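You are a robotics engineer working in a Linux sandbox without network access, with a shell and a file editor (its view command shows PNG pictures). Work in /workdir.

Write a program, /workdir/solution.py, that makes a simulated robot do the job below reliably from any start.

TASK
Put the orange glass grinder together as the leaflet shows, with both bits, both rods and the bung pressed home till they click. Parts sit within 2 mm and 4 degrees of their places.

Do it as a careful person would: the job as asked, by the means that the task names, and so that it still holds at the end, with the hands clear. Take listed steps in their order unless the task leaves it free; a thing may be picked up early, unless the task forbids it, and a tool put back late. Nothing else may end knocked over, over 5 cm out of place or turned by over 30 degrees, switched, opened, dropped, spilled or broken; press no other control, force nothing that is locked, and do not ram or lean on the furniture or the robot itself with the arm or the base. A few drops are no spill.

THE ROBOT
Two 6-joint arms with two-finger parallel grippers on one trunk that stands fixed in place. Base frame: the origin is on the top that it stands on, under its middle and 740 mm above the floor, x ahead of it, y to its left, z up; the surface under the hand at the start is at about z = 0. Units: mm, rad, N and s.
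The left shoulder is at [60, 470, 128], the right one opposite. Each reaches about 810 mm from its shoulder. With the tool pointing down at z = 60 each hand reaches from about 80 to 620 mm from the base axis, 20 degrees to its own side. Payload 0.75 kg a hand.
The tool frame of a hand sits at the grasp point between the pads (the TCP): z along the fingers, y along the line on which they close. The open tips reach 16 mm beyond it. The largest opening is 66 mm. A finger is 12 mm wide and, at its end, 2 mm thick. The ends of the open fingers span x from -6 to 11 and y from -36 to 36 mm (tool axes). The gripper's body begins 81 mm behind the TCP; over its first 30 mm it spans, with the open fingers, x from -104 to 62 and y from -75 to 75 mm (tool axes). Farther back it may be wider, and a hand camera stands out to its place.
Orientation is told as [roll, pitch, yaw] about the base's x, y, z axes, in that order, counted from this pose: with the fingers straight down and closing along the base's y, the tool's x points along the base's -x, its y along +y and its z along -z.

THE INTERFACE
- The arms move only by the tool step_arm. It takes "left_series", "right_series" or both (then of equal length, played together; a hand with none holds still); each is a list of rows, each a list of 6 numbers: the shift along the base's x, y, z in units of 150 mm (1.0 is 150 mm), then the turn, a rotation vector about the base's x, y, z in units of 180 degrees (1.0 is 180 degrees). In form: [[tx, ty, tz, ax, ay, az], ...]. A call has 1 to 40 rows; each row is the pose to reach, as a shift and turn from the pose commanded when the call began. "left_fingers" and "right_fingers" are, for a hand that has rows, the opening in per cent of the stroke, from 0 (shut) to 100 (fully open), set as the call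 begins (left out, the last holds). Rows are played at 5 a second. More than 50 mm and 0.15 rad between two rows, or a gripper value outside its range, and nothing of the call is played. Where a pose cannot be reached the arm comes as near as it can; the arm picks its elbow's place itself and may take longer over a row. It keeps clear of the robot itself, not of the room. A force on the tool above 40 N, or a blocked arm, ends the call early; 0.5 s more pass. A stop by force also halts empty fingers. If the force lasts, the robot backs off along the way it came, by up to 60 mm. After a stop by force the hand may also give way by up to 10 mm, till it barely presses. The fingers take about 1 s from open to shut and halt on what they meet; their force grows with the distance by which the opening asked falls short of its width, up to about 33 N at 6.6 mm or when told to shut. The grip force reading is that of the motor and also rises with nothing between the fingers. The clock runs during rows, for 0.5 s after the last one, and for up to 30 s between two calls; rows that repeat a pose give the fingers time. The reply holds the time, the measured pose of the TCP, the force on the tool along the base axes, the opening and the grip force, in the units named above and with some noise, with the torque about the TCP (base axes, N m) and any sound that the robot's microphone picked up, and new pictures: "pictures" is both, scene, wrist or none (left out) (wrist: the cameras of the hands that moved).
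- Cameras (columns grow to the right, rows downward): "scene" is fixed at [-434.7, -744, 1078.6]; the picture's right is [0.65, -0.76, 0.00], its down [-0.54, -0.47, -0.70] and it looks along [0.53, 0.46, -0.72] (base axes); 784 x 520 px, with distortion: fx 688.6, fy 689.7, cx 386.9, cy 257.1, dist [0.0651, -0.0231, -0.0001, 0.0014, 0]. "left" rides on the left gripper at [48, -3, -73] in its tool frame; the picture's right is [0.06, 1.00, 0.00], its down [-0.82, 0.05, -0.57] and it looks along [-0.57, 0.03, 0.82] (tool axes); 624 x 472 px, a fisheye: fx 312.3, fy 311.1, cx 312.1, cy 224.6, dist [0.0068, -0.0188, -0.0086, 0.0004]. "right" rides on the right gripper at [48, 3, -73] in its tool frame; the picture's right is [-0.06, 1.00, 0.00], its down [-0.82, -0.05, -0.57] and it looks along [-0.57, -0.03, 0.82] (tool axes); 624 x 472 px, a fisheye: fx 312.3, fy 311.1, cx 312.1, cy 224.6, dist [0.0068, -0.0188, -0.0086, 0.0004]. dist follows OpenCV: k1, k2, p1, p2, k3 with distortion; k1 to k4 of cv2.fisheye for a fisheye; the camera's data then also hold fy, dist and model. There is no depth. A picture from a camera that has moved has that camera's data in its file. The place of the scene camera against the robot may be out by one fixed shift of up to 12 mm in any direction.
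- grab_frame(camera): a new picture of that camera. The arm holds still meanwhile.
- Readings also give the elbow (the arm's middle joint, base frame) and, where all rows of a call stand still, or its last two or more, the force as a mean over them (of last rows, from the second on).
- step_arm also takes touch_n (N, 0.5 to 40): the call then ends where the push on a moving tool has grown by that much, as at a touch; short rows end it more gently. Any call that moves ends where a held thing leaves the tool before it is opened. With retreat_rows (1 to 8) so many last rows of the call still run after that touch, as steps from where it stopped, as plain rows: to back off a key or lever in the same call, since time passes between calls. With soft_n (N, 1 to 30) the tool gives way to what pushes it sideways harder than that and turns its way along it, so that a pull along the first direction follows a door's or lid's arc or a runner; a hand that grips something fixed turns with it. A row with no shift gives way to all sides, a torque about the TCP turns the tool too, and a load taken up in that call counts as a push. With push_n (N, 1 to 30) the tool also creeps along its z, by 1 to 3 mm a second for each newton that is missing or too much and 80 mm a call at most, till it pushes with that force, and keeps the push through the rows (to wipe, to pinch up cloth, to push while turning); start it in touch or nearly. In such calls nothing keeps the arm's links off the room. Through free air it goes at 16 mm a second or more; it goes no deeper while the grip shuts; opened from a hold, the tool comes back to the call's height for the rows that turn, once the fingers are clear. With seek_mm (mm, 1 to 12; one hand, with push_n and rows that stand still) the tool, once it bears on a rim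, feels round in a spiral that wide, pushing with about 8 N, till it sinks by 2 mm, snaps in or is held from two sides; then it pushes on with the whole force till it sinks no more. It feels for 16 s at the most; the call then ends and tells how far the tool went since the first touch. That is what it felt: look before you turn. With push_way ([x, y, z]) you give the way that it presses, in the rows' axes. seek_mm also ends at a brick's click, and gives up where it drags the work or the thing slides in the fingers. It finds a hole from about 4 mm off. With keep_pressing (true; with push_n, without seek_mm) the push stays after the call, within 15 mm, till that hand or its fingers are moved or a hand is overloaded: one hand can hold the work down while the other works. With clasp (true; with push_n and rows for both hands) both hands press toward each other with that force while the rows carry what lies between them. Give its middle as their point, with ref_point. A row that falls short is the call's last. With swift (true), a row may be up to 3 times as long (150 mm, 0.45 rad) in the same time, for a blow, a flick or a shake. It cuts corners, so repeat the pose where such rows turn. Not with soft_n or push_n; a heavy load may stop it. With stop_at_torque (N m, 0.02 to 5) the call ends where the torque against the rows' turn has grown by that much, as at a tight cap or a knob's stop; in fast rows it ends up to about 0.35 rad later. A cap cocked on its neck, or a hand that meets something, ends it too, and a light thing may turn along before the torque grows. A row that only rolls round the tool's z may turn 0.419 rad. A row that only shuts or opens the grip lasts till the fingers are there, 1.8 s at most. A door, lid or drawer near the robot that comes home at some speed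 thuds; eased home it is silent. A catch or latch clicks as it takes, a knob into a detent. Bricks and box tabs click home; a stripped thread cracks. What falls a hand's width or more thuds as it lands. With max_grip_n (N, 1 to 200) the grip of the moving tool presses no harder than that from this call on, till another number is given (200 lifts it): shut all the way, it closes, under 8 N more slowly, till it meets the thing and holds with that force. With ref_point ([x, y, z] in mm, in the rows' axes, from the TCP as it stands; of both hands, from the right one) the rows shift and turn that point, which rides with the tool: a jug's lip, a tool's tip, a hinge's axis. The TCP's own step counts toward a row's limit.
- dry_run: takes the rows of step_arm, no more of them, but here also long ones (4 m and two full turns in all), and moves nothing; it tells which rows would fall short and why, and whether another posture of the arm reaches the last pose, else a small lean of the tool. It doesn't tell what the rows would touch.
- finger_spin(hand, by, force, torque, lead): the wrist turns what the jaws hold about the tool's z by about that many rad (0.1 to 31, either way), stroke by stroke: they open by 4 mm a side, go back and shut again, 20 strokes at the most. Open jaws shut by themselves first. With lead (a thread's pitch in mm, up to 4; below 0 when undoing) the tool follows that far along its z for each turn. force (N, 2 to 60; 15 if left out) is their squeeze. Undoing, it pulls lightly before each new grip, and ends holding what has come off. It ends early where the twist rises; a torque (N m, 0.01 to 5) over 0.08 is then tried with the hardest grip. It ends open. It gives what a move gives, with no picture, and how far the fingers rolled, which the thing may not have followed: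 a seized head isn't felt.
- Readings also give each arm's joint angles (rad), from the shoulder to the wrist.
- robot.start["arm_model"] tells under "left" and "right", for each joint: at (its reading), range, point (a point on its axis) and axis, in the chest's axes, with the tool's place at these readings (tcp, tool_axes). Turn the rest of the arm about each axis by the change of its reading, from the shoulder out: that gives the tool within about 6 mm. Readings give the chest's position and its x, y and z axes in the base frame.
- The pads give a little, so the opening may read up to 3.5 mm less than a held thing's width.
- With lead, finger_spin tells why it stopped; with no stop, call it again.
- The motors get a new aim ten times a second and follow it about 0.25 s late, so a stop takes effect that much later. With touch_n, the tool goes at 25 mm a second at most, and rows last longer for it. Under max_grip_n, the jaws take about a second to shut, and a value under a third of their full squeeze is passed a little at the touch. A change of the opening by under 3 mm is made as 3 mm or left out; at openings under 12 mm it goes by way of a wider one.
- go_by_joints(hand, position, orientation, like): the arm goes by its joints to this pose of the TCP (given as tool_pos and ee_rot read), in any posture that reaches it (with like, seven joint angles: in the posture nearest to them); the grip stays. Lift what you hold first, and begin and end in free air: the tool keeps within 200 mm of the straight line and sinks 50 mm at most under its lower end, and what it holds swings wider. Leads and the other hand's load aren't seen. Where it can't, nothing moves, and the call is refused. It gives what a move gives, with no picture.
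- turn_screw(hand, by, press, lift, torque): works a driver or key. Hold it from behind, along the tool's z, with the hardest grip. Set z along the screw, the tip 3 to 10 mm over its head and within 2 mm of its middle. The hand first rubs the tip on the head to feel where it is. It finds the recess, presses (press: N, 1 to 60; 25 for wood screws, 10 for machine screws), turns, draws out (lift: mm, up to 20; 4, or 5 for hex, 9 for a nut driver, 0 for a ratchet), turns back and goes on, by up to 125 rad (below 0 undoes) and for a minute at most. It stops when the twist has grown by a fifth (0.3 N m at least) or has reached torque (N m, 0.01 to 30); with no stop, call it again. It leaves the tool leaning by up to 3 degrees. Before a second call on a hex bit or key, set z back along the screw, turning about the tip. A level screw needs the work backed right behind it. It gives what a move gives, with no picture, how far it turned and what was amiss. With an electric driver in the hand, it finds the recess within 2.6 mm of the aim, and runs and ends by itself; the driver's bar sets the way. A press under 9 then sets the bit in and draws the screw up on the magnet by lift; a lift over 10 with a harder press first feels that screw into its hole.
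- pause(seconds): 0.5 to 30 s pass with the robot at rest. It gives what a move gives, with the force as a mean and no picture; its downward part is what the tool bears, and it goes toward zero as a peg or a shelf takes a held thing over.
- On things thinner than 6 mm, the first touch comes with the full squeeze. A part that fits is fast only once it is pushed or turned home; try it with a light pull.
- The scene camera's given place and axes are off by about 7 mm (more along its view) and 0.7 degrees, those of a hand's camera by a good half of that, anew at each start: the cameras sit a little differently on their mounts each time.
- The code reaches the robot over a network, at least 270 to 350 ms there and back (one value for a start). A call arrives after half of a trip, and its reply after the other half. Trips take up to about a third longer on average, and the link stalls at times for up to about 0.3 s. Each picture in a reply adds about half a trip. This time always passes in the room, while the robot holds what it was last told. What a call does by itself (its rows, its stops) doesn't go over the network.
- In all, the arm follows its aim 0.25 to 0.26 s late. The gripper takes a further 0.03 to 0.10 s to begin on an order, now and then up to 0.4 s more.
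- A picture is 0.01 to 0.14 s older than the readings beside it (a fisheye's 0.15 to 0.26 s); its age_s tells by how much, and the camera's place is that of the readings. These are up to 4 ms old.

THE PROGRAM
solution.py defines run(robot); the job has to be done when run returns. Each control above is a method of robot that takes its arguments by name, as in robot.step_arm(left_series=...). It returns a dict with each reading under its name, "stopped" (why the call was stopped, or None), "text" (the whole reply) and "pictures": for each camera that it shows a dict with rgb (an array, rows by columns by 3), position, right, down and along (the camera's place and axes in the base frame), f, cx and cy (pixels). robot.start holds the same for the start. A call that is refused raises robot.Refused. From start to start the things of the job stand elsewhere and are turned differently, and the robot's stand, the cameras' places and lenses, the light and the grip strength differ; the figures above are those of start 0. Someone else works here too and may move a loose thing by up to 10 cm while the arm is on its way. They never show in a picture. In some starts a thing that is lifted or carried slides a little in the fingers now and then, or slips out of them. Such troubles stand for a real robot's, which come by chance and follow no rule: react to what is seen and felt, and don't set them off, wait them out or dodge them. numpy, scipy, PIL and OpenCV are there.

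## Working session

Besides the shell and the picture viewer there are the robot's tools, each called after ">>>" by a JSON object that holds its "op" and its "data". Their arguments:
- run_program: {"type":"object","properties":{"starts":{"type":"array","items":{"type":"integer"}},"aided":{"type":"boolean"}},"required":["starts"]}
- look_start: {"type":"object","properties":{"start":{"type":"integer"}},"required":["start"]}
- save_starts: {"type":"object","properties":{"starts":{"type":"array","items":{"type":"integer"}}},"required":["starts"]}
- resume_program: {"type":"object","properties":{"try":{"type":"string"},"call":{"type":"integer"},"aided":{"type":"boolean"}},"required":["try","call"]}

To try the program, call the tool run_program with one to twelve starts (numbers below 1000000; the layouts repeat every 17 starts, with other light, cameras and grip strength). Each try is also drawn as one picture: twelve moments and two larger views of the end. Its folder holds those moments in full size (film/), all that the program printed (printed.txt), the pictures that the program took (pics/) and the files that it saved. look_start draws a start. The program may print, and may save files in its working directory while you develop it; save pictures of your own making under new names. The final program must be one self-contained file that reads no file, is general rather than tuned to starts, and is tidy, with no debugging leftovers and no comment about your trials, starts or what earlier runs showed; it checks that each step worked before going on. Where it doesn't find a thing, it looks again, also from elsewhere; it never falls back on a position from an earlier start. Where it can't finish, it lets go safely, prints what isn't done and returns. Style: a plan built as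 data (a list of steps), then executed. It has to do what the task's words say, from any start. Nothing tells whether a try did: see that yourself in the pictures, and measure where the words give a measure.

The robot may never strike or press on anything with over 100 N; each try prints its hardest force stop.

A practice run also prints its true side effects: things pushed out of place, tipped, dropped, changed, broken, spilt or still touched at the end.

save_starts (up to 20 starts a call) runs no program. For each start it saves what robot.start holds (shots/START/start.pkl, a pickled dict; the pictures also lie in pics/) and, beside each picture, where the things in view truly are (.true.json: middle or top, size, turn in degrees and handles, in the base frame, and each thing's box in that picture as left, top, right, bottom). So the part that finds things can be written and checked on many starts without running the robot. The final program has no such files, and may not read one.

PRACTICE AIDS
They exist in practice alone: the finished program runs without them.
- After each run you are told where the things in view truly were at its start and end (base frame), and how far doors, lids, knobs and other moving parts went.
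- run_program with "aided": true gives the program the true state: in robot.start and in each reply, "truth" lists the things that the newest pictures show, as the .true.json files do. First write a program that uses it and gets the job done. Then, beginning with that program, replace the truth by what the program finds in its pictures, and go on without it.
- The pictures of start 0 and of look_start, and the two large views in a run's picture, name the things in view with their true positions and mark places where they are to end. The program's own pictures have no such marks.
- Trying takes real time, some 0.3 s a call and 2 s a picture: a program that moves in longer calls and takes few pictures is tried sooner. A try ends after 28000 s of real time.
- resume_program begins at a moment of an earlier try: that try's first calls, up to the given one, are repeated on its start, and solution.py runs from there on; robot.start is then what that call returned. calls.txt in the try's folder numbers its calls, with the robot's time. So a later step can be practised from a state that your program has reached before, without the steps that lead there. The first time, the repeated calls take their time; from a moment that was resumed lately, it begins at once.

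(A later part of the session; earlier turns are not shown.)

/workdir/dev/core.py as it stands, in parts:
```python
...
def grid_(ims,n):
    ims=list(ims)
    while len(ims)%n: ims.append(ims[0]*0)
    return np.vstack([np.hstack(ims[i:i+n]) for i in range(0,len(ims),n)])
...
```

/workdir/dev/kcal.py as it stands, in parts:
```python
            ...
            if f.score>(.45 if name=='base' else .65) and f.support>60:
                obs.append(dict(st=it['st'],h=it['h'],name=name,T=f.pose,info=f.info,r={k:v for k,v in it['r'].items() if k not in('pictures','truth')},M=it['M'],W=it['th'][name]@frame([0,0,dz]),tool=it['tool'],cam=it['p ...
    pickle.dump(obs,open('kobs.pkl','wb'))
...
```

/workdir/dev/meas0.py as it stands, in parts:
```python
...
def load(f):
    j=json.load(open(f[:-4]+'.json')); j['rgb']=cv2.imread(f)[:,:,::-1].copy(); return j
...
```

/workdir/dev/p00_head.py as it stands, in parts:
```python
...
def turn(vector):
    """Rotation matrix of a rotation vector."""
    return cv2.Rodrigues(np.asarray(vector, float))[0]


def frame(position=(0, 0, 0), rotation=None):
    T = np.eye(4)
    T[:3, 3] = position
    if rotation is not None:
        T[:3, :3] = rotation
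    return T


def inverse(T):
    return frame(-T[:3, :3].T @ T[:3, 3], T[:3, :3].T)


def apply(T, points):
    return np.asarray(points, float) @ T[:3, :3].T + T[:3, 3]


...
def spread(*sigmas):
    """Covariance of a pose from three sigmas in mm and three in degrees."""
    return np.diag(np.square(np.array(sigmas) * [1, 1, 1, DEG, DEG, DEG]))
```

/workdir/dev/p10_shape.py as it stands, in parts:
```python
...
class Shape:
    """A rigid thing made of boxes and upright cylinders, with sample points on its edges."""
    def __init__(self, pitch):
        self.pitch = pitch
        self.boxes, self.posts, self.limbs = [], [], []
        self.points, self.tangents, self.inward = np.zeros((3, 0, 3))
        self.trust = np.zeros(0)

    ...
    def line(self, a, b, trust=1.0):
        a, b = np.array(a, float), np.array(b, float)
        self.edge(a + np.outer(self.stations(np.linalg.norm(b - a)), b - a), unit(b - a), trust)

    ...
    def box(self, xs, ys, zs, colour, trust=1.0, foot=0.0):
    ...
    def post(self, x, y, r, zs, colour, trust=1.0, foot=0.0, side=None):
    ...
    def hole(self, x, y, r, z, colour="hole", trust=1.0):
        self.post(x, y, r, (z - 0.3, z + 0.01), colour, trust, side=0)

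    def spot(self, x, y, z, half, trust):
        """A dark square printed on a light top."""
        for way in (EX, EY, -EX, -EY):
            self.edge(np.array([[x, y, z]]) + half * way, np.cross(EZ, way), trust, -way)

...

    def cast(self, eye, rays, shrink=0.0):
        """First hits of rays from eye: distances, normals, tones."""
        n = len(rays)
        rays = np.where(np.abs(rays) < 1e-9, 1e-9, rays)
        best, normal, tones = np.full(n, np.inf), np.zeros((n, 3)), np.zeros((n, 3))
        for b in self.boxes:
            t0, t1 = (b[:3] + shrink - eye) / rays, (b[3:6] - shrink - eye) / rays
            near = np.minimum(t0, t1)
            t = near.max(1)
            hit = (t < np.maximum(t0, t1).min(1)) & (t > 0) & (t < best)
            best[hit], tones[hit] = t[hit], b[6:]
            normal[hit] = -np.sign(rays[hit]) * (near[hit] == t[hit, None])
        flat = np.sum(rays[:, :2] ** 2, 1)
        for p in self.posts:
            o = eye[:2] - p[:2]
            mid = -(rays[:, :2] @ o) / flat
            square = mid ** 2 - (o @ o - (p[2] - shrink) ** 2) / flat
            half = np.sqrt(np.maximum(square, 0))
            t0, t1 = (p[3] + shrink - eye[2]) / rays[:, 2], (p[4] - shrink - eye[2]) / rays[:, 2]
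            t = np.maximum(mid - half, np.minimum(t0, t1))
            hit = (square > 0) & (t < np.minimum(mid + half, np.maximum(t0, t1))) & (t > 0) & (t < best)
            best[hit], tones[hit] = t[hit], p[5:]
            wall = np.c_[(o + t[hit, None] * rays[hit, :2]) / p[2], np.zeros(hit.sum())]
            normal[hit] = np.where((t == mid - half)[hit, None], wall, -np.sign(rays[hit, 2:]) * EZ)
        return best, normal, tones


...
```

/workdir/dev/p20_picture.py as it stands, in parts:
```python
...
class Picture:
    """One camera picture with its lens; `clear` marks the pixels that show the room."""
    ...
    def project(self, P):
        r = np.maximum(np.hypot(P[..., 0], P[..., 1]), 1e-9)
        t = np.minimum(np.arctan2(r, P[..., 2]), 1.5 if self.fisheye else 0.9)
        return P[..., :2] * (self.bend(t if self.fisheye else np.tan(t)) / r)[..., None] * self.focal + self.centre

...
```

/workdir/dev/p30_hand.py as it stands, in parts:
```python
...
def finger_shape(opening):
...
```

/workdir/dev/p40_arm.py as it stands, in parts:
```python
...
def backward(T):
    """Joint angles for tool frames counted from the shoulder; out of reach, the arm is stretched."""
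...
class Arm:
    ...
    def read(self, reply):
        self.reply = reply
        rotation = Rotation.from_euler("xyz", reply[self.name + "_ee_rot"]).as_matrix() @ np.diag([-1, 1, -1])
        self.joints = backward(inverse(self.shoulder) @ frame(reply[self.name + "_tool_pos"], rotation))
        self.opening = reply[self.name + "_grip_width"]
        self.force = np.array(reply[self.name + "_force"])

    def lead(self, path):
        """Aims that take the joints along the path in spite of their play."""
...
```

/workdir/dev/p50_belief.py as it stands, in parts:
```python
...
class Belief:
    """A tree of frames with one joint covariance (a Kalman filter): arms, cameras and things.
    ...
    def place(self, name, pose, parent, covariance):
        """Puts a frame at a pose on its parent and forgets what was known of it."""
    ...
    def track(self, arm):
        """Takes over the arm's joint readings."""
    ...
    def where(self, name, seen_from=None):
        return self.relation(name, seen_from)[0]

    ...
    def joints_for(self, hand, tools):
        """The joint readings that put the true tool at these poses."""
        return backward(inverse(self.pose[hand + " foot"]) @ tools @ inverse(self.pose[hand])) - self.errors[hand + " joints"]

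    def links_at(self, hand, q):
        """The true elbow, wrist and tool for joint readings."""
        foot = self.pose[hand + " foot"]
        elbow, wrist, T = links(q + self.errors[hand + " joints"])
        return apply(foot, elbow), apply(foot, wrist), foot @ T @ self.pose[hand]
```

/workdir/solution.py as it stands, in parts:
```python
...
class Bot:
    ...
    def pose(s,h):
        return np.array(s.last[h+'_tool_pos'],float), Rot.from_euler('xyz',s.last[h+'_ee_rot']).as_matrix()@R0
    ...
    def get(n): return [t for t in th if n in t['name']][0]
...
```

```bash
cd /workdir/dev; python - <<'E'
s=open('p10_shape.py').read()
s=s.replace('''        self.boxes, self.posts, self.limbs = [], [], []
''','''        self.boxes, self.posts, self.limbs, self.panes = [], [], [], []
''')
s=s.replace('''    def cast(self, eye, rays, shrink=0.0):''','''    def bounds(self):
        """The lowest and the highest corner of a box round the thing."""
        corners = [b[i:i + 3] for b in self.boxes + self.panes for i in (0, 3)]
        corners += [np.r_[p[:2] + sign * p[2], p[4 if sign > 0 else 3]] for p in self.posts for sign in (-1, 1)]
        return np.min(corners, 0), np.max(corners, 0)

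    def distance(self, points):
        """How far the points lie outside the thing."""
        best = np.full(len(points), np.inf)
        gaps = [np.maximum(b[:3] - points, points - b[3:6]) for b in self.boxes + self.panes]
        gaps += [np.c_[np.hypot(*(points[:, :2] - p[:2]).T) - p[2], np.maximum(p[3] - points[:, 2], points[:, 2] - p[4])]
                 for p in self.posts]
        for gap in gaps:
            best = np.minimum(best, np.linalg.norm(np.maximum(gap, 0), axis=1) + np.minimum(gap.max(1), 0))
        return best

    def cast(self, eye, rays, shrink=0.0):''')
open('p10_shape.py','w').write(s)
E
cat > p15_parts.py <<'E'


# ------------------------------------------------------------------ the things of the job

TOP = 72.0  # height of the motor base's top
PAN_CENTRE, SHAFT, SOCKET_X, SOCKET_Y = (0, -15), (0, 5), 60, 78
LEDGE, PLATE, FILLER, SLOT = 19.0, 6.5, (36, -40), (0, 37.5)
STAND_TOP = 18.0


def base_shape():
    s = Shape(4.0)
    s.box((-85, 85), (-95, 95), (4, TOP), "orange", foot=0.3)
    for k in (1, -1):
        s.box((k * 69, k * 76), (-30, 0), (TOP, TOP + 6), "orange", foot=0.5)
        s.box((-15, 15), (k * 69 - 15, k * 76 - 15), (TOP, TOP + 6), "orange", foot=0.5)
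        s.hole(k * SOCKET_X, SOCKET_Y, 5.4, TOP)
    s.post(*SHAFT, 6, (TOP, TOP + 21.4), "steel", foot=0.5)
    s.post(*SHAFT, 4, (TOP, TOP + 52), "steel")
    return s


def pan_shape():
    s = Shape(3.0)
    s.box((-68, 68), (-68, 68), (0, 3), "black", trust=0, foot=0.3)
    for k in (1, -1):
        s.box((k * 65, k * 68), (-68, 68), (0, 26), "black")
        s.box((-68, 68), (k * 65, k * 68), (0, 26), "black")
        s.box((k * 59, k * 65), (-65, 65), (3, LEDGE), "black", foot=0.5)
        s.line((-65, k * 65, 3), (65, k * 65, 3), 0.5)
    s.post(0, 20, 9.5, (0, 16), "black")
    s.hole(0, 20, 6.7, 16)
    return s


def grid_shape():
    s = Shape(3.0)
    s.box((-64.5, 64.5), (-64.5, 9.5), (0, PLATE), "white", foot=0.3)
    s.box((-64.5, 64.5), (44.5, 64.5), (0, PLATE), "white", foot=0.3)
    for k in (1, -1):
        s.box((k * 10.4, k * 64.5), (9.5, 30.5), (0, PLATE), "white", foot=0.3)
        s.box((k * 13.4, k * 64.5), (30.5, 44.5), (0, PLATE), "white", foot=0.3)
        s.box((k * 59.7, k * 63), (-45, 45), (PLATE, 22.5), "white")
    s.hole(*FILLER, 5.75, PLATE, "table")
    for i, j in itertools.product(range(-6, 7), repeat=2):
        if not (abs(i) <= 1 <= j <= 5 or abs(i) == 2 and 3 <= j <= 5 or 3 <= i <= 5 and -5 <= j <= -4):
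            s.spot(9 * i, 9 * j, PLATE + 0.1, 2.94, 0.5)
    return s


def sponge_shape():
    s = Shape(1.5)
    s.box((-13, 13), (-6.5, 6.5), (0, 46), "yellow", foot=1)
    return s


def bung_shape():
    s = Shape(1.5)
    s.post(0, 0, 5.5, (0, 7), "red", trust=0, foot=0.5, side=0.5)
    s.post(0, 0, 11, (7, 19), "red", foot=1)
    return s


def large_bit_shape():
    s = Shape(1.5)
    s.post(0, 0, 9.5, (0, 16), "grey", foot=1)
    s.post(0, 0, 9.5, (16, 22), "brass")
    s.hole(0, 0, 4.2, 22)
    return s


def small_bit_shape():
    s = Shape(1.5)
    s.post(0, 0, 7, (0, 16), "brass", foot=1)
    s.post(0, 0, 3.2, (16, 29), "grey", foot=0.5)
    return s


def rod_shape():
    s = Shape(1.5)
    s.post(0, 0, 5, (0, 14), "steel", trust=0, foot=1, side=1)
    s.post(0, 0, 8, (14, 24), "black", foot=1)
    s.post(0, 0, 5, (24, 75), "steel", trust=0.5, foot=0.5, side=1)
    return s


def shield_shape():
    s = Shape(2.0)
    for k in (1, -1):
        s.post(k * SOCKET_X, 0, 9, (0, 32), "black", foot=1)
        s.hole(k * SOCKET_X, 0, 5.6, 32)
    s.box((-52, 52), (-3, 3), (96, 102), "black", foot=1)
    s.panes.append(np.array([-52, -2, 0, 52, 2, 96]))
    return s


def stand_shape():
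    s = Shape(3.0)
    s.box((-170, 170), (-30, 30), (0, STAND_TOP), "wood", foot=0.3)
    for x in (40, 90, 140):
        s.hole(x, 0, 5.3, STAND_TOP)
    for x in (-140, -20):
        s.post(x, 0, 4.5, (STAND_TOP, 32), "wood", trust=0.3)
    return s


def leaflet_shape():
    """The sheet and its prop, in the axes of the leaning sheet."""
    s = Shape(8.0)
    s.box((-210, 210), (-2, 0), (0, 297), "white", foot=1)
    s.panes.append(np.array([-210, 0, -90, 210, 170, 297]))
    return s
E
cat > p60_room.py <<'E'


# ------------------------------------------------------------------ keeping clear of things

def hand_spheres(opening):
    """The gripper as spheres (x, y, z, radius) in tool axes, the roomier the farther from the tips."""
    spheres = []
    for z in (15, 11, 6, 0, -7, -15, -25, -37, -50, -66):
        thick = min(2 + 0.4 * (15 - z), 26)
        far, near = max(-2 - 0.37 * (16 - z), -30), min(8 + 0.19 * (16 - z) + 0.35 * max(0, -25 - z), 28)
        for x in np.linspace(far + thick / 2, near - thick / 2, 3):
            spheres += [(x, side * (opening + thick) / 2, z, thick / 2 + 0.03 * (15 - z)) for side in (1, -1)]
    for x, y, z in itertools.product(np.linspace(-88, 46, 7), np.linspace(-59, 59, 6), (-97, -130)):
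        spheres.append((x, y, z, 23))
    return np.array(spheres + [(54, 0, -84, 26), (0, 0, -165, 55)])


def body_spheres(shape):
    """A held thing as spheres that fill the box round it."""
    low, high = shape.bounds()
    radius = min(high - low) / 2
    axes = [np.linspace(a + radius, b - radius, int(np.ceil((b - a - 2 * radius) / 14)) + 1) for a, b in zip(low, high)]
    return np.array([(*p, radius) for p in itertools.product(*axes)])


def mast_shape():
    s = Shape(50)
    s.post(0, 0, 60, (0, 70), "black", trust=0)
    s.post(0, 0, 40, (0, 1000), "black", trust=0)
    for side in (1, -1):
        s.post(60, side * 470, 115, (0, 30), "black", trust=0)
        s.post(60, side * 470, 70, (0, 165), "black", trust=0)
    return s


class Room:
    """The table, the robot's fixed parts and some things on the table, as (shape, pose) pairs."""

    FIXED = mast_shape()

    def __init__(self, belief, things):
        self.belief = belief
        self.things = [(shape, inverse(T), *shape.bounds()) for shape, T in things + [(self.FIXED, np.eye(4))]]

    def gaps(self, points, radii):
        """The free room round spheres, up to 40 mm."""
        flat, radii = points.reshape(-1, 3), np.broadcast_to(radii, points.shape[:-1]).ravel()
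        gaps = np.minimum(flat[:, 2] - radii, 40)
        for shape, back, low, high in self.things:
            local = apply(back, flat)
            near = np.flatnonzero(np.maximum(low - local, local - high).max(1) < gaps + radii)
            gaps[near] = np.minimum(gaps[near], shape.distance(local[near]) - radii[near])
        return gaps.reshape(points.shape[:-1])

    def clearance(self, hand, q, spheres):
        """The least free room round the arm and these spheres on its tool, for each row of joint angles."""
        elbow, wrist, T = self.belief.links_at(hand, q)
        forearm = wrist[:, None] + np.linspace(0, 1, 5)[:, None] * (elbow - wrist)[:, None]
        points = spheres[:, :3] @ T[:, :3, :3].transpose(0, 2, 1) + T[:, None, :3, 3]
        return self.gaps(np.concatenate([points, forearm], 1), np.r_[spheres[:, 3], [55] * 5]).min(1)

    def route(self, hand, start, goal, spheres):
        """A path of joint angles that keeps clear of things, lifting the arm on the way as far as needed."""
        ends = self.clearance(hand, np.array([start, goal]), spheres)
        up = np.array([0, -1, 0, 0, 1, 0.0])
        lifts = sorted(itertools.product((0, 0.08, 0.16, 0.3, 0.5), repeat=2), key=sum)
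        detours = [[start + a * up, goal + b * up] for a, b in lifts]
        for height, reach in itertools.product((300, 380), (300, 200, 400)):
            over = backward(frame((reach, 0, height - 128), np.diag([-1, 1, -1])))
            over = [np.r_[q[0], over[1:5], q[5]] for q in (start, goal)]
            detours += [[start + a * up, *over, goal + a * up] for a in (0, 0.1)]
        best = (-np.inf, None)
        for detour in detours:
            corners = [start, *np.clip(detour, LOW + 0.03, HIGH - 0.03), goal]
            path = np.vstack([[start]] + [np.linspace(a, b, int(np.linalg.norm((b - a) * MM_PER_RAD) / 14) + 2)[1:]
                                          for a, b in zip(corners, corners[1:]) if np.any(a != b)])
            gone = np.r_[0, np.cumsum(np.linalg.norm(np.diff(path, axis=0) * MM_PER_RAD, axis=1))]
            wanted = np.minimum(28, np.minimum(ends[0] - 1 + 0.2 * gone, ends[1] - 1 + 0.2 * (gone[-1] - gone)))
            spare = np.min(self.clearance(hand, path, spheres) - wanted)
            if spare > best[0]:
                best = (spare, path)
            if spare >= 0:
                break
        return best[1] if best[0] > -12 else None


def strain(q):
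    """How ill postures suit the arm; infinite where it cannot take them."""
    margin = np.minimum(q - LOW, HIGH - q)
    cost = 8 * np.maximum(0, 0.45 - margin[..., 2]) ** 2 + 6 * np.maximum(0, 0.7 - margin[..., 4]) ** 2
    cost += 0.1 * q[..., 3] ** 2 + 0.5 * np.maximum(0, 0.5 - margin[..., 5])
    return np.where((margin > [0.1, 0.1, 0.1, 0.6, 0.0, 0.1]).all(-1) & (q[..., 4] > 0.25) & (margin[..., 4] > 0.05), cost, np.inf)


def paced(path, pace=42):
    """Rows along a path, so many mm apart, eased in and out."""
    steps = np.abs(np.diff(path, axis=0))
    steps = np.maximum(np.linalg.norm(steps * MM_PER_RAD, axis=1), steps[:, 3:].max(1) * 330)
    gone = np.r_[0, np.cumsum(steps + 1e-9)]
    speeds = np.ones(int(gone[-1] / pace) + 3)
    speeds[0], speeds[-2:] = 0.5, (0.6, 0.25)
    marks = np.cumsum(speeds) / speeds.sum() * gone[-1]
    return np.stack([np.interp(marks, gone, column) for column in path.T], 1)
E
```

```text
(no output)
```

```bash
cd /workdir/dev; cat > p55_rig.py <<'E'
E
rm p55_rig.py
cat > x_rig.py <<'E'

import pickle,time
SHAPES=dict(base=base_shape(),pan=pan_shape(),grid=grid_shape(),sponge=sponge_shape(),bung=bung_shape(),large=large_bit_shape(),small=small_bit_shape(),rod=rod_shape(),shield=shield_shape(),stand=stand_shape(),leaflet=leaflet_shape())
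def nominal(s): return frame([47.6,3*s,-73.1],Rotation.from_matrix(np.array([[-.06*s,-.8167,-.574],[.9982,-.049*s,-.0344*s],[0,-.575,.8181]])).as_matrix())
def true_poses(truth):
    out={}
    for t in truth:
        n=[k for k in SHAPES if k in t['name'].replace('shield rod','rod').split()][0]
        T=frame(t['centre'][:2]+[t['foot_top_z'][0]],turn(EZ*t['yaw']*DEG))
        if n=='leaflet': T=T@frame((0,-96.5,0),turn(-EX*27*DEG))
        if n=='rod': n='rod2' if 'rod1' in out else 'rod1'
        out[n]=T
    return out
class Rig:
    def __init__(s,robot):
        s.robot=robot; s.arms={h:Arm(robot,h) for h in('left','right')}; s.b=Belief(s.arms.values()); s.log=[]; s.moves=[]
        for h,a in s.arms.items():
            f=Fit(Picture(robot.start['pictures'][h]),finger_shape(a.opening),inverse(nominal(-a.side)),spread(3,3,5,.25,.25,.25))
            s.b.place(h+' camera',inverse(f.pose),h,spread(.3,.3,.3,.2,.2,.2))
        s.th=true_poses(robot.start['truth'])
    def room(s): return Room(s.b,[(SHAPES[n.rstrip('12')],T) for n,T in s.th.items()])
    def follow(s,h,path,**k):
        a=s.arms[h]; q0=a.joints; aim0=a.aim; aims=a.lead(path)
        st=a.follow(path,**k); s.b.track(a)
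        s.moves.append((h,q0,aim0,path,aims,a.joints,a.aim,a.force,st))
        if st: print('STOP',st)
    def go(s,h,q,**k):
        a=s.arms[h]; p=s.room().route(h,a.joints,q,hand_spheres(66))
        if p is None: print('no route'); return False
        s.follow(h,paced(p),**k); return True
    def shot(s,h,tag):
        r=s.robot.grab_frame(camera=h); a=s.arms[h]
        if 'truth' in r:
            for n,T in true_poses(r['truth']).items(): s.th.setdefault(n,T)
        d=r['pictures'][h]
        s.log.append(dict(tag=tag,h=h,q=a.joints,opening=a.opening,M=s.b.pose[h+' camera'],pic={**d,'rgb':cv2.imencode('.png',d['rgb'])[1]},truth=r.get('truth')))
        return d
    def save(s): pickle.dump(dict(log=s.log,th=s.th,moves=s.moves),open('log.pkl','wb'))
DOWN=np.diag([-1.,1,-1])
def over(waist,reach,height,pitch=0):
    return backward(frame(rotation=turn(EZ*waist*DEG))@frame((reach,0,height-128),turn(EY*pitch*DEG)@DOWN))
def view(rig,h,point,dist,az,slant,above=18):
    best=None; room=rig.room(); M=rig.b.pose[h+' camera']; c=[]
    for da in range(-180,180,15):
        for dd in(0,25,50,90):
            R=turn(EZ*(az+da)*DEG)@turn(-EY*(slant+above-35)*DEG)@DOWN
            ray=R@M[:3,:3]@np.array([0,-np.sin(above*DEG),np.cos(above*DEG)])
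            T=frame(np.array(point)-ray*(dist+dd)-R@M[:3,3],R)
            q=rig.b.joints_for(h,T); c.append((strain(q)+abs(da)/60+dd/40,q))
    c.sort(key=lambda x:x[0])
    for cost,q in c:
        if np.isfinite(cost) and room.clearance(h,q[None],hand_spheres(66))[0]>26: return q
E
cat > e5.py <<'E'
def run(robot):
    r=Rig(robot); rng=np.random.default_rng(int(robot.start['left_force'][0]*10+robot.start['left_tool_pos'][0]*10))
    for h,a in r.arms.items(): r.go(h,over(0,230,320))
    for h,a in r.arms.items():
        for w,reach in((-15,200),(95,200),(40,200),(55,400),(10,400)):
            r.go(h,over(-a.side*w,reach,320)); r.shot(h,'survey')
        r.go(h,over(0,230,320))
    for h,a in r.arms.items():
        for n,loc,dist in (('pan',(0,0,10),170),('sponge',(0,0,25),140),('bung',(0,0,10),130),('large',(0,0,10),130),('small',(0,0,10),130),('rod1',(0,0,40),150),('shield',(0,0,50),190),('stand',(40,0,30),260),('base',(0,0,72),200)):
            if n not in r.th: continue
            p=apply(r.th[n],loc)
            if p[1]*a.side<0: continue
            d=p-a.shoulder[:3,3]; az=np.degrees(np.arctan2(d[1],d[0]))
            for k in range(1 if n in('base','stand') else 2):
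                q=view(r,h,p,dist,az+(rng.uniform(-90,90) if k else rng.uniform(-20,20)),rng.uniform(10,35) if k else rng.uniform(40,62))
                if q is not None and r.go(h,q): r.shot(h,n)
        r.go(h,over(0,230,320))
    r.save()
E
cat > mk.sh <<'E'
#!/bin/bash
cd /workdir/dev; cat p[0-9][0-9]_*.py "$@" > /workdir/solution.py
E
chmod +x mk.sh; ./mk.sh x_rig.py e5.py
cat > fake.py <<'E'
from core import *
import time
class Fake:
    class Refused(Exception): pass
    def __init__(s,st):
        s.start=pickle.load(open(f'/workdir/shots/{st}/start.pkl','rb')); s.r=dict(s.start); tr={}
        for c in('scene','left','right'):
            for t in json.load(open(f'/workdir/shots/{st}/pics/000_{c}.true.json'))['things']: tr[t['name'],tuple(t['centre'])]=t
        s.start['truth']=list(tr.values()); s.n=0; s.rows=0
    def step_arm(s,**k):
        for h in('left','right'):
            if h+'_series' in k:
                rows=np.array(k[h+'_series']); assert len(rows)<=40; s.n+=1; s.rows+=len(rows)
                R=Rotation.from_rotvec(np.vstack([[0,0,0],rows[:,3:]*np.pi])); assert (R[1:]*R[:-1].inv()).magnitude().max()<.15
                assert np.linalg.norm(np.diff(np.vstack([[0,0,0],rows[:,:3]*150]),axis=0),axis=1).max()<50
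                s.r[h+'_tool_pos']=list(np.array(s.r[h+'_tool_pos'])+rows[-1,:3]*150)
                s.r[h+'_ee_rot']=list((R[-1]*Rotation.from_euler('xyz',s.r[h+'_ee_rot'])).as_euler('xyz'))
        return dict(s.r)
    def grab_frame(s,camera): return dict(pictures=s.start['pictures'])
if __name__=='__main__':
    import sys
    os.chdir('/workdir/tmp'); exec(open('/workdir/solution.py').read())
    for st in map(int,sys.argv[1:]):
        f=Fake(st); t=time.time(); run(f); print(st,f.n,f.rows,time.time()-t)
E
export OMP_NUM_THREADS=1; python fake.py 0 1 3 8
```

```text
0 34 545 1.2938785552978516
1 33 591 1.3429324626922607
3 34 658 2.1708662509918213
8 32 549 1.005509853363037
```

>>> {"op": "run_program", "data": {"starts": [0,1,2,3,4,5,6,7,8,9,10,15], "aided": true}}

```text
start 0: the program ran to its end; ended at 156 s after 60 calls; force stops 0; side effects: none; picture: runs/007_start0/film.png
truly, at the start (base frame, mm): grinder motor base middle [259.0, -94.0, 63.0], turned -96.0 degrees; grinder water pan middle [176.0, 179.0, 13.0], turned 2.0 degrees; grinder work grid middle [166.0, -284.0, 12.0], turned 79.0 degrees; wick sponge middle [285.0, -490.0, 23.0], turned 141.0 degrees; splash shield middle [429.0, 251.0, 69.0], turned -90.0 degrees; large grinding bit middle [225.0, -410.0, 11.0], turned 141.0 degrees; small grinding bit middle [273.0, -271.0, 15.0], turned -64.0 degrees; filler bung middle [366.0, -235.0, 10.0], turned -137.0 degrees; shield rod middle [430.0, 131.0, 42.0], turned -90.0 degrees; shield rod middle [430.0, 81.0, 42.0], turned -90.0 degrees; grinder leaflet middle [548.0, -292.0, 133.0], turned -95.0 degrees; draining stand middle [429.0, 171.0, 16.0], turned -90.0 degrees
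truly, at the end (base frame, mm): grinder motor base middle [259.0, -94.0, 63.0], turned -96.0 degrees; grinder water pan middle [176.0, 179.0, 13.0], turned 2.0 degrees; grinder work grid middle [166.0, -284.0, 12.0], turned 79.0 degrees; wick sponge middle [285.0, -490.0, 23.0], turned 141.0 degrees; splash shield middle [429.0, 251.0, 69.0], turned -90.0 degrees; large grinding bit middle [225.0, -410.0, 11.0], turned 141.0 degrees; small grinding bit middle [273.0, -271.0, 15.0], turned -64.0 degrees; filler bung middle [366.0, -235.0, 10.0], turned -137.0 degrees; shield rod middle [430.0, 131.0, 42.0], turned -90.0 degrees; shield rod middle [430.0, 81.0, 42.0], turned -90.0 degrees; grinder leaflet middle [548.0, -292.0, 133.0], turned -95.0 degrees

start 1: the program ran to its end; ended at 164 s after 59 calls; force stops 0; side effects: none; picture: runs/007_start1/film.png
truly, at the start (base frame, mm): grinder motor base middle [244.0, -48.0, 63.0], turned -155.0 degrees; grinder water pan middle [117.0, 228.0, 13.0], turned -27.0 degrees; grinder work grid middle [111.0, -276.0, 12.0], turned 76.0 degrees; wick sponge middle [277.0, -201.0, 23.0], turned 143.0 degrees; splash shield middle [352.0, 343.0, 69.0], turned -71.0 degrees; large grinding bit middle [274.0, -390.0, 11.0], turned -95.0 degrees; small grinding bit middle [387.0, -225.0, 15.0], turned -29.0 degrees; filler bung middle [397.0, -46.0, 10.0], turned 143.0 degrees; shield rod middle [391.0, 229.0, 42.0], turned -71.0 degrees; shield rod middle [407.0, 182.0, 42.0], turned -71.0 degrees; draining stand middle [378.0, 267.0, 16.0], turned -71.0 degrees; grinder leaflet middle [569.0, -228.0, 133.0], turned -78.0 degrees
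truly, at the end (base frame, mm): grinder motor base middle [244.0, -48.0, 63.0], turned -155.0 degrees; grinder water pan middle [117.0, 228.0, 13.0], turned -27.0 degrees; grinder work grid middle [111.0, -276.0, 12.0], turned 76.0 degrees; wick sponge middle [277.0, -201.0, 23.0], turned 143.0 degrees; splash shield middle [352.0, 343.0, 69.0], turned -71.0 degrees; large grinding bit middle [274.0, -390.0, 11.0], turned -95.0 degrees; small grinding bit middle [387.0, -225.0, 15.0], turned -29.0 degrees; filler bung middle [397.0, -46.0, 10.0], turned 143.0 degrees; shield rod middle [391.0, 229.0, 42.0], turned -71.0 degrees; shield rod middle [407.0, 182.0, 42.0], turned -71.0 degrees; draining stand middle [378.0, 267.0, 16.0], turned -71.0 degrees; grinder leaflet middle [569.0, -228.0, 133.0], turned -78.0 degrees

start 2: the program ran to its end; ended at 158 s after 57 calls; force stops 0; side effects: none; picture: runs/007_start2/film.png
truly, at the start (base frame, mm): grinder motor base middle [194.0, -37.0, 63.0], turned -91.0 degrees; grinder water pan middle [144.0, 277.0, 13.0], turned -91.0 degrees; grinder work grid middle [139.0, -283.0, 12.0], turned -20.0 degrees; wick sponge middle [283.0, -161.0, 23.0], turned -172.0 degrees; splash shield middle [343.0, 319.0, 69.0], turned -84.0 degrees; large grinding bit middle [381.0, -130.0, 11.0], turned -25.0 degrees; small grinding bit middle [313.0, -421.0, 15.0], turned 36.0 degrees; filler bung middle [99.0, 83.0, 10.0], turned 7.0 degrees; shield rod middle [356.0, 200.0, 42.0], turned -84.0 degrees; shield rod middle [361.0, 150.0, 42.0], turned -84.0 degrees; draining stand middle [352.0, 240.0, 16.0], turned -84.0 degrees; grinder leaflet middle [550.0, -119.0, 133.0], turned -93.0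 degrees
truly, at the end (base frame, mm): grinder motor base middle [194.0, -37.0, 63.0], turned -91.0 degrees; grinder water pan middle [144.0, 277.0, 13.0], turned -91.0 degrees; grinder work grid middle [139.0, -283.0, 12.0], turned -20.0 degrees; wick sponge middle [283.0, -161.0, 23.0], turned -172.0 degrees; splash shield middle [343.0, 319.0, 69.0], turned -84.0 degrees; large grinding bit middle [381.0, -130.0, 11.0], turned -25.0 degrees; small grinding bit middle [313.0, -421.0, 15.0], turned 36.0 degrees; filler bung middle [99.0, 83.0, 10.0], turned 7.0 degrees; shield rod middle [356.0, 200.0, 42.0], turned -84.0 degrees; shield rod middle [361.0, 150.0, 42.0], turned -84.0 degrees; draining stand middle [352.0, 240.0, 16.0], turned -84.0 degrees

start 3: the program ran to its end; ended at 178 s after 60 calls; force stops 0; side effects: none; picture: runs/007_start3/film.png
truly, at the start (base frame, mm): grinder motor base middle [171.0, -6.0, 63.0], turned 173.0 degrees; grinder water pan middle [208.0, 193.0, 13.0], turned 90.0 degrees; grinder work grid middle [258.0, -251.0, 12.0], turned -114.0 degrees; wick sponge middle [63.0, -240.0, 23.0], turned -165.0 degrees; splash shield middle [390.0, 317.0, 69.0], turned -91.0 degrees; large grinding bit middle [206.0, -418.0, 11.0], turned 91.0 degrees; small grinding bit middle [135.0, -176.0, 15.0], turned 34.0 degrees; filler bung middle [436.0, 185.0, 11.0], turned 87.0 degrees; shield rod middle [389.0, 197.0, 42.0], turned -91.0 degrees; shield rod middle [389.0, 147.0, 42.0], turned -91.0 degrees; grinder leaflet middle [519.0, -232.0, 133.0], turned -91.0 degrees; draining stand middle [389.0, 237.0, 16.0], turned -91.0 degrees
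truly, at the end (base frame, mm): grinder motor base middle [171.0, -6.0, 63.0], turned 173.0 degrees; grinder water pan middle [208.0, 193.0, 13.0], turned 90.0 degrees; grinder work grid middle [258.0, -251.0, 12.0], turned -114.0 degrees; wick sponge middle [63.0, -240.0, 23.0], turned -165.0 degrees; splash shield middle [390.0, 317.0, 69.0], turned -91.0 degrees; large grinding bit middle [206.0, -418.0, 11.0], turned 91.0 degrees; small grinding bit middle [135.0, -176.0, 15.0], turned 34.0 degrees; filler bung middle [436.0, 185.0, 11.0], turned 87.0 degrees; shield rod middle [389.0, 197.0, 42.0], turned -91.0 degrees; shield rod middle [389.0, 147.0, 42.0], turned -91.0 degrees; draining stand middle [389.0, 237.0, 16.0], turned -91.0 degrees; grinder leaflet middle [519.0, -232.0, 133.0], turned -91.0 degrees

start 4: the program ran to its end; ended at 154 s after 58 calls; force stops 0; side effects: none; picture: runs/007_start4/film.png
truly, at the start (base frame, mm): grinder motor base middle [315.0, -50.0, 63.0], turned -90.0 degrees; grinder water pan middle [148.0, 245.0, 13.0], turned 124.0 degrees; grinder work grid middle [56.0, -153.0, 12.0], turned 39.0 degrees; wick sponge middle [305.0, -191.0, 23.0], turned -154.0 degrees; splash shield middle [499.0, 311.0, 69.0], turned -75.0 degrees; large grinding bit middle [437.0, -308.0, 11.0], turned 71.0 degrees; small grinding bit middle [234.0, -249.0, 15.0], turned -123.0 degrees; filler bung middle [229.0, 74.0, 10.0], turned -65.0 degrees; shield rod middle [529.0, 195.0, 42.0], turned -75.0 degrees; shield rod middle [541.0, 146.0, 42.0], turned -75.0 degrees; grinder leaflet middle [597.0, -214.0, 133.0], turned -93.0 degrees; draining stand middle [519.0, 233.0, 16.0], turned -75.0 degrees
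truly, at the end (base frame, mm): grinder motor base middle [315.0, -50.0, 63.0], turned -90.0 degrees; grinder water pan middle [148.0, 245.0, 13.0], turned 124.0 degrees; grinder work grid middle [56.0, -153.0, 12.0], turned 39.0 degrees; wick sponge middle [305.0, -191.0, 23.0], turned -154.0 degrees; splash shield middle [499.0, 311.0, 69.0], turned -75.0 degrees; large grinding bit middle [437.0, -308.0, 11.0], turned 71.0 degrees; small grinding bit middle [234.0, -249.0, 15.0], turned -123.0 degrees; filler bung middle [229.0, 74.0, 10.0], turned -65.0 degrees; shield rod middle [529.0, 195.0, 42.0], turned -75.0 degrees; shield rod middle [541.0, 146.0, 42.0], turned -75.0 degrees

start 5: the program ran to its end; ended at 170 s after 60 calls; force stops 0; side effects: none; picture: runs/007_start5/film.png
truly, at the start (base frame, mm): grinder motor base middle [191.0, -59.0, 63.0], turned -79.0 degrees; grinder water pan middle [137.0, 271.0, 13.0], turned -174.0 degrees; grinder work grid middle [199.0, -271.0, 12.0], turned -76.0 degrees; wick sponge middle [350.0, -232.0, 23.0], turned 84.0 degrees; splash shield middle [381.0, 346.0, 69.0], turned -109.0 degrees; large grinding bit middle [174.0, -392.0, 11.0], turned -74.0 degrees; small grinding bit middle [321.0, -285.0, 15.0], turned 98.0 degrees; filler bung middle [123.0, 90.0, 10.0], turned -45.0 degrees; shield rod middle [341.0, 233.0, 42.0], turned -109.0 degrees; shield rod middle [324.0, 185.0, 42.0], turned -109.0 degrees; grinder leaflet middle [517.0, -269.0, 133.0], turned -97.0 degrees; draining stand middle [354.0, 270.0, 16.0], turned -109.0 degrees
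truly, at the end (base frame, mm): grinder motor base middle [191.0, -59.0, 63.0], turned -79.0 degrees; grinder water pan middle [137.0, 271.0, 13.0], turned -174.0 degrees; grinder work grid middle [199.0, -271.0, 12.0], turned -76.0 degrees; wick sponge middle [350.0, -232.0, 23.0], turned 84.0 degrees; splash shield middle [381.0, 346.0, 69.0], turned -109.0 degrees; large grinding bit middle [174.0, -392.0, 11.0], turned -74.0 degrees; small grinding bit middle [321.0, -285.0, 15.0], turned 98.0 degrees; filler bung middle [123.0, 90.0, 10.0], turned -45.0 degrees; shield rod middle [341.0, 233.0, 42.0], turned -109.0 degrees; shield rod middle [324.0, 185.0, 42.0], turned -109.0 degrees; draining stand middle [354.0, 270.0, 16.0], turned -109.0 degrees; grinder leaflet middle [517.0, -269.0, 133.0], turned -97.0 degrees

start 6: the program ran to its end; ended at 176 s after 59 calls; force stops 0; side effects: none; picture: runs/007_start6/film.png
truly, at the start (base frame, mm): grinder motor base middle [252.0, -98.0, 63.0], turned -6.0 degrees; grinder water pan middle [157.0, 198.0, 13.0], turned -95.0 degrees; grinder work grid middle [323.0, -408.0, 12.0], turned -128.0 degrees; wick sponge middle [382.0, -87.0, 23.0], turned -9.0 degrees; splash shield middle [319.0, 344.0, 69.0], turned -88.0 degrees; large grinding bit middle [151.0, -267.0, 11.0], turned 116.0 degrees; small grinding bit middle [395.0, -205.0, 15.0], turned -44.0 degrees; filler bung middle [401.0, -34.0, 10.0], turned 37.0 degrees; shield rod middle [324.0, 224.0, 42.0], turned -88.0 degrees; shield rod middle [326.0, 174.0, 42.0], turned -88.0 degrees; grinder leaflet middle [565.0, -228.0, 133.0], turned -101.0 degrees; draining stand middle [322.0, 264.0, 16.0], turned -88.0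 degrees
truly, at the end (base frame, mm): grinder motor base middle [252.0, -98.0, 63.0], turned -6.0 degrees; grinder water pan middle [157.0, 198.0, 13.0], turned -95.0 degrees; grinder work grid middle [323.0, -408.0, 12.0], turned -128.0 degrees; wick sponge middle [382.0, -87.0, 23.0], turned -9.0 degrees; splash shield middle [319.0, 344.0, 69.0], turned -88.0 degrees; large grinding bit middle [151.0, -267.0, 11.0], turned 116.0 degrees; small grinding bit middle [395.0, -205.0, 15.0], turned -44.0 degrees; filler bung middle [401.0, -34.0, 10.0], turned 37.0 degrees; shield rod middle [324.0, 224.0, 42.0], turned -88.0 degrees; shield rod middle [326.0, 174.0, 42.0], turned -88.0 degrees; draining stand middle [322.0, 264.0, 16.0], turned -88.0 degrees; grinder leaflet middle [565.0, -228.0, 133.0], turned -101.0 degrees

start 7: the program ran to its end; ended at 176 s after 60 calls; force stops 0; side effects: none; picture: runs/007_start7/film.png
truly, at the start (base frame, mm): grinder motor base middle [291.0, -43.0, 63.0], turned -95.0 degrees; grinder water pan middle [170.0, 274.0, 13.0], turned -129.0 degrees; grinder work grid middle [199.0, -241.0, 12.0], turned -43.0 degrees; wick sponge middle [263.0, -438.0, 23.0], turned -38.0 degrees; splash shield middle [432.0, 329.0, 69.0], turned -81.0 degrees; small grinding bit middle [218.0, -418.0, 15.0], turned -119.0 degrees; filler bung middle [458.0, 41.0, 10.0], turned 0.0 degrees; shield rod middle [450.0, 210.0, 42.0], turned -81.0 degrees; shield rod middle [457.0, 161.0, 42.0], turned -81.0 degrees; draining stand middle [444.0, 250.0, 16.0], turned -81.0 degrees; grinder leaflet middle [611.0, -89.0, 133.0], turned -90.0 degrees
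truly, at the end (base frame, mm): grinder motor base middle [291.0, -43.0, 63.0], turned -95.0 degrees; grinder water pan middle [170.0, 274.0, 13.0], turned -129.0 degrees; grinder work grid middle [199.0, -241.0, 12.0], turned -43.0 degrees; wick sponge middle [263.0, -438.0, 23.0], turned -38.0 degrees; splash shield middle [432.0, 329.0, 69.0], turned -81.0 degrees; large grinding bit middle [484.0, -53.0, 11.0], turned 174.0 degrees; small grinding bit middle [218.0, -418.0, 15.0], turned -119.0 degrees; filler bung middle [458.0, 41.0, 10.0], turned 0.0 degrees; shield rod middle [450.0, 210.0, 42.0], turned -81.0 degrees; shield rod middle [457.0, 161.0, 42.0], turned -81.0 degrees; draining stand middle [444.0, 250.0, 16.0], turned -81.0 degrees

start 8: the program ran to its end; ended at 149 s after 58 calls; force stops 0; side effects: none; picture: runs/007_start8/film.png
truly, at the start (base frame, mm): grinder motor base middle [398.0, 32.0, 63.0], turned 98.0 degrees; grinder water pan middle [126.0, 191.0, 13.0], turned -42.0 degrees; grinder work grid middle [247.0, -233.0, 12.0], turned 176.0 degrees; wick sponge middle [408.0, -338.0, 23.0], turned -93.0 degrees; splash shield middle [451.0, 451.0, 69.0], turned -86.0 degrees; large grinding bit middle [158.0, -92.0, 11.0], turned -19.0 degrees; small grinding bit middle [264.0, -84.0, 15.0], turned 25.0 degrees; filler bung middle [262.0, 1.0, 10.0], turned -127.0 degrees; shield rod middle [459.0, 332.0, 42.0], turned -86.0 degrees; shield rod middle [463.0, 282.0, 42.0], turned -86.0 degrees; draining stand middle [457.0, 372.0, 16.0], turned -86.0 degrees; grinder leaflet middle [652.0, 22.0, 133.0], turned -87.0 degrees
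truly, at the end (base frame, mm): grinder motor base middle [398.0, 32.0, 63.0], turned 98.0 degrees; grinder water pan middle [126.0, 191.0, 13.0], turned -42.0 degrees; grinder work grid middle [247.0, -233.0, 12.0], turned 176.0 degrees; wick sponge middle [408.0, -338.0, 23.0], turned -93.0 degrees; splash shield middle [451.0, 451.0, 69.0], turned -86.0 degrees; large grinding bit middle [158.0, -92.0, 11.0], turned -19.0 degrees; small grinding bit middle [264.0, -84.0, 15.0], turned 25.0 degrees; filler bung middle [206.0, 28.0, 10.0], turned -121.0 degrees; shield rod middle [459.0, 332.0, 42.0], turned -86.0 degrees; shield rod middle [463.0, 282.0, 42.0], turned -86.0 degrees; draining stand middle [457.0, 372.0, 16.0], turned -86.0 degrees

start 9: the program ran to its end; ended at 168 s after 61 calls; force stops 0; side effects: none; picture: runs/007_start9/film.png
truly, at the start (base frame, mm): grinder motor base middle [343.0, -50.0, 63.0], turned -83.0 degrees; grinder water pan middle [229.0, 180.0, 13.0], turned -39.0 degrees; grinder work grid middle [281.0, -254.0, 12.0], turned -76.0 degrees; wick sponge middle [472.0, -182.0, 23.0], turned 41.0 degrees; splash shield middle [432.0, 352.0, 69.0], turned -92.0 degrees; large grinding bit middle [226.0, -361.0, 11.0], turned -9.0 degrees; small grinding bit middle [119.0, -243.0, 15.0], turned -85.0 degrees; filler bung middle [368.0, 389.0, 10.0], turned -51.0 degrees; shield rod middle [428.0, 232.0, 42.0], turned -92.0 degrees; shield rod middle [426.0, 182.0, 42.0], turned -92.0 degrees; draining stand middle [429.0, 272.0, 16.0], turned -92.0 degrees; grinder leaflet middle [654.0, -215.0, 133.0], turned -90.0 degrees
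truly, at the end (base frame, mm): grinder motor base middle [343.0, -50.0, 63.0], turned -83.0 degrees; grinder water pan middle [229.0, 180.0, 13.0], turned -39.0 degrees; grinder work grid middle [281.0, -254.0, 12.0], turned -76.0 degrees; wick sponge middle [472.0, -182.0, 23.0], turned 41.0 degrees; splash shield middle [432.0, 352.0, 69.0], turned -92.0 degrees; large grinding bit middle [226.0, -361.0, 11.0], turned -9.0 degrees; small grinding bit middle [119.0, -243.0, 15.0], turned -85.0 degrees; filler bung middle [323.0, 415.0, 10.0], turned -49.0 degrees; shield rod middle [428.0, 232.0, 42.0], turned -92.0 degrees; shield rod middle [426.0, 182.0, 42.0], turned -92.0 degrees; draining stand middle [429.0, 272.0, 16.0], turned -92.0 degrees

start 10: the program ran to its end; ended at 202 s after 64 calls; force stops 0; side effects: none; picture: runs/007_start10/film.png
truly, at the start (base frame, mm): grinder motor base middle [260.0, -42.0, 63.0], turned -20.0 degrees; grinder water pan middle [160.0, 191.0, 13.0], turned 35.0 degrees; grinder work grid middle [214.0, -266.0, 12.0], turned 16.0 degrees; wick sponge middle [70.0, -316.0, 23.0], turned -84.0 degrees; splash shield middle [394.0, 350.0, 69.0], turned -100.0 degrees; large grinding bit middle [304.0, -456.0, 11.0], turned 119.0 degrees; small grinding bit middle [359.0, -269.0, 15.0], turned 83.0 degrees; filler bung middle [469.0, 298.0, 10.0], turned 17.0 degrees; shield rod middle [372.0, 232.0, 42.0], turned -100.0 degrees; shield rod middle [364.0, 182.0, 42.0], turned -100.0 degrees; draining stand middle [380.0, 271.0, 16.0], turned -100.0 degrees; grinder leaflet middle [608.0, -200.0, 133.0], turned -83.0 degrees
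truly, at the end (base frame, mm): grinder motor base middle [260.0, -42.0, 63.0], turned -20.0 degrees; grinder water pan middle [160.0, 191.0, 13.0], turned 35.0 degrees; grinder work grid middle [214.0, -266.0, 12.0], turned 16.0 degrees; wick sponge middle [70.0, -316.0, 23.0], turned -84.0 degrees; splash shield middle [394.0, 350.0, 69.0], turned -100.0 degrees; large grinding bit middle [304.0, -456.0, 11.0], turned 119.0 degrees; small grinding bit middle [359.0, -269.0, 15.0], turned 83.0 degrees; filler bung middle [469.0, 298.0, 10.0], turned 17.0 degrees; shield rod middle [372.0, 232.0, 42.0], turned -100.0 degrees; shield rod middle [364.0, 182.0, 42.0], turned -100.0 degrees; draining stand middle [380.0, 271.0, 16.0], turned -100.0 degrees

start 15: the program ran to its end; ended at 156 s after 59 calls; force stops 0; side effects: none; picture: runs/007_start15/film.png
truly, at the start (base frame, mm): grinder motor base middle [206.0, 21.0, 63.0], turned -169.0 degrees; grinder water pan middle [194.0, 285.0, 13.0], turned -14.0 degrees; grinder work grid middle [292.0, -180.0, 12.0], turned 92.0 degrees; wick sponge middle [235.0, -320.0, 23.0], turned 25.0 degrees; splash shield middle [391.0, 321.0, 69.0], turned -89.0 degrees; large grinding bit middle [407.0, -142.0, 11.0], turned 40.0 degrees; small grinding bit middle [311.0, -295.0, 15.0], turned 125.0 degrees; filler bung middle [356.0, 128.0, 10.0], turned 138.0 degrees; shield rod middle [393.0, 201.0, 42.0], turned -89.0 degrees; shield rod middle [395.0, 151.0, 42.0], turned -89.0 degrees; grinder leaflet middle [552.0, -31.0, 133.0], turned -86.0 degrees; draining stand middle [393.0, 241.0, 16.0], turned -89.0 degrees
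truly, at the end (base frame, mm): grinder motor base middle [206.0, 21.0, 63.0], turned -169.0 degrees; grinder water pan middle [194.0, 285.0, 13.0], turned -14.0 degrees; grinder work grid middle [292.0, -180.0, 12.0], turned 92.0 degrees; wick sponge middle [235.0, -320.0, 23.0], turned 25.0 degrees; splash shield middle [391.0, 321.0, 69.0], turned -89.0 degrees; large grinding bit middle [407.0, -142.0, 11.0], turned 40.0 degrees; small grinding bit middle [311.0, -295.0, 15.0], turned 125.0 degrees; filler bung middle [356.0, 128.0, 10.0], turned 138.0 degrees; shield rod middle [393.0, 201.0, 42.0], turned -89.0 degrees; shield rod middle [395.0, 151.0, 42.0], turned -89.0 degrees; draining stand middle [393.0, 241.0, 16.0], turned -89.0 degrees
```

```bash
cd /workdir/dev; export OMP_NUM_THREADS=1; cat >> core.py <<'E'

def loadlog(d):
    L=pickle.load(open(f'/workdir/runs/{d}/log.pkl','rb'))
    for e in L['log']:
        if 'pic' in e: e['pic']['rgb']=cv2.imdecode(e['pic']['rgb'],1)
    return L
def crop(im,px,half,size=240):
    M=np.array([[size/2/half,0,size/2-px[0]*size/2/half],[0,size/2/half,size/2-px[1]*size/2/half]])
    return cv2.warpAffine(im,M,(size,size),flags=cv2.INTER_CUBIC)
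E
python - <<'E'
from core import *
exec(open('x_rig.py').read())
ims={}
for st in (0,1,3,15):
    L=loadlog(f'007_start{st}')
    for e in L['log']:
        if e['tag'] in('bung','large','small','sponge'):
            p=Picture(e['pic']); px=p.project(apply(inverse(p.read)@L['th'][e['tag']],[0,0,15]))
            ims.setdefault(e['tag'],[]).append(crop(cv2.convertScaleAbs(e['pic']['rgb'][:,:,::-1],alpha=1.4),px,65,200))
cv2.imwrite('../tmp/a.png',np.vstack([grid_((v+[v[0]*0]*8)[:8],8) for v in ims.values()]))
L=loadlog('007_start1')
cv2.imwrite('../tmp/b.png',grid_([cv2.convertScaleAbs(e['pic']['rgb'][:,:,::-1],alpha=1.4) for e in L['log'] if e['tag'] in('rod1','shield','pan')],3))
E
```

```text
(no output)
```

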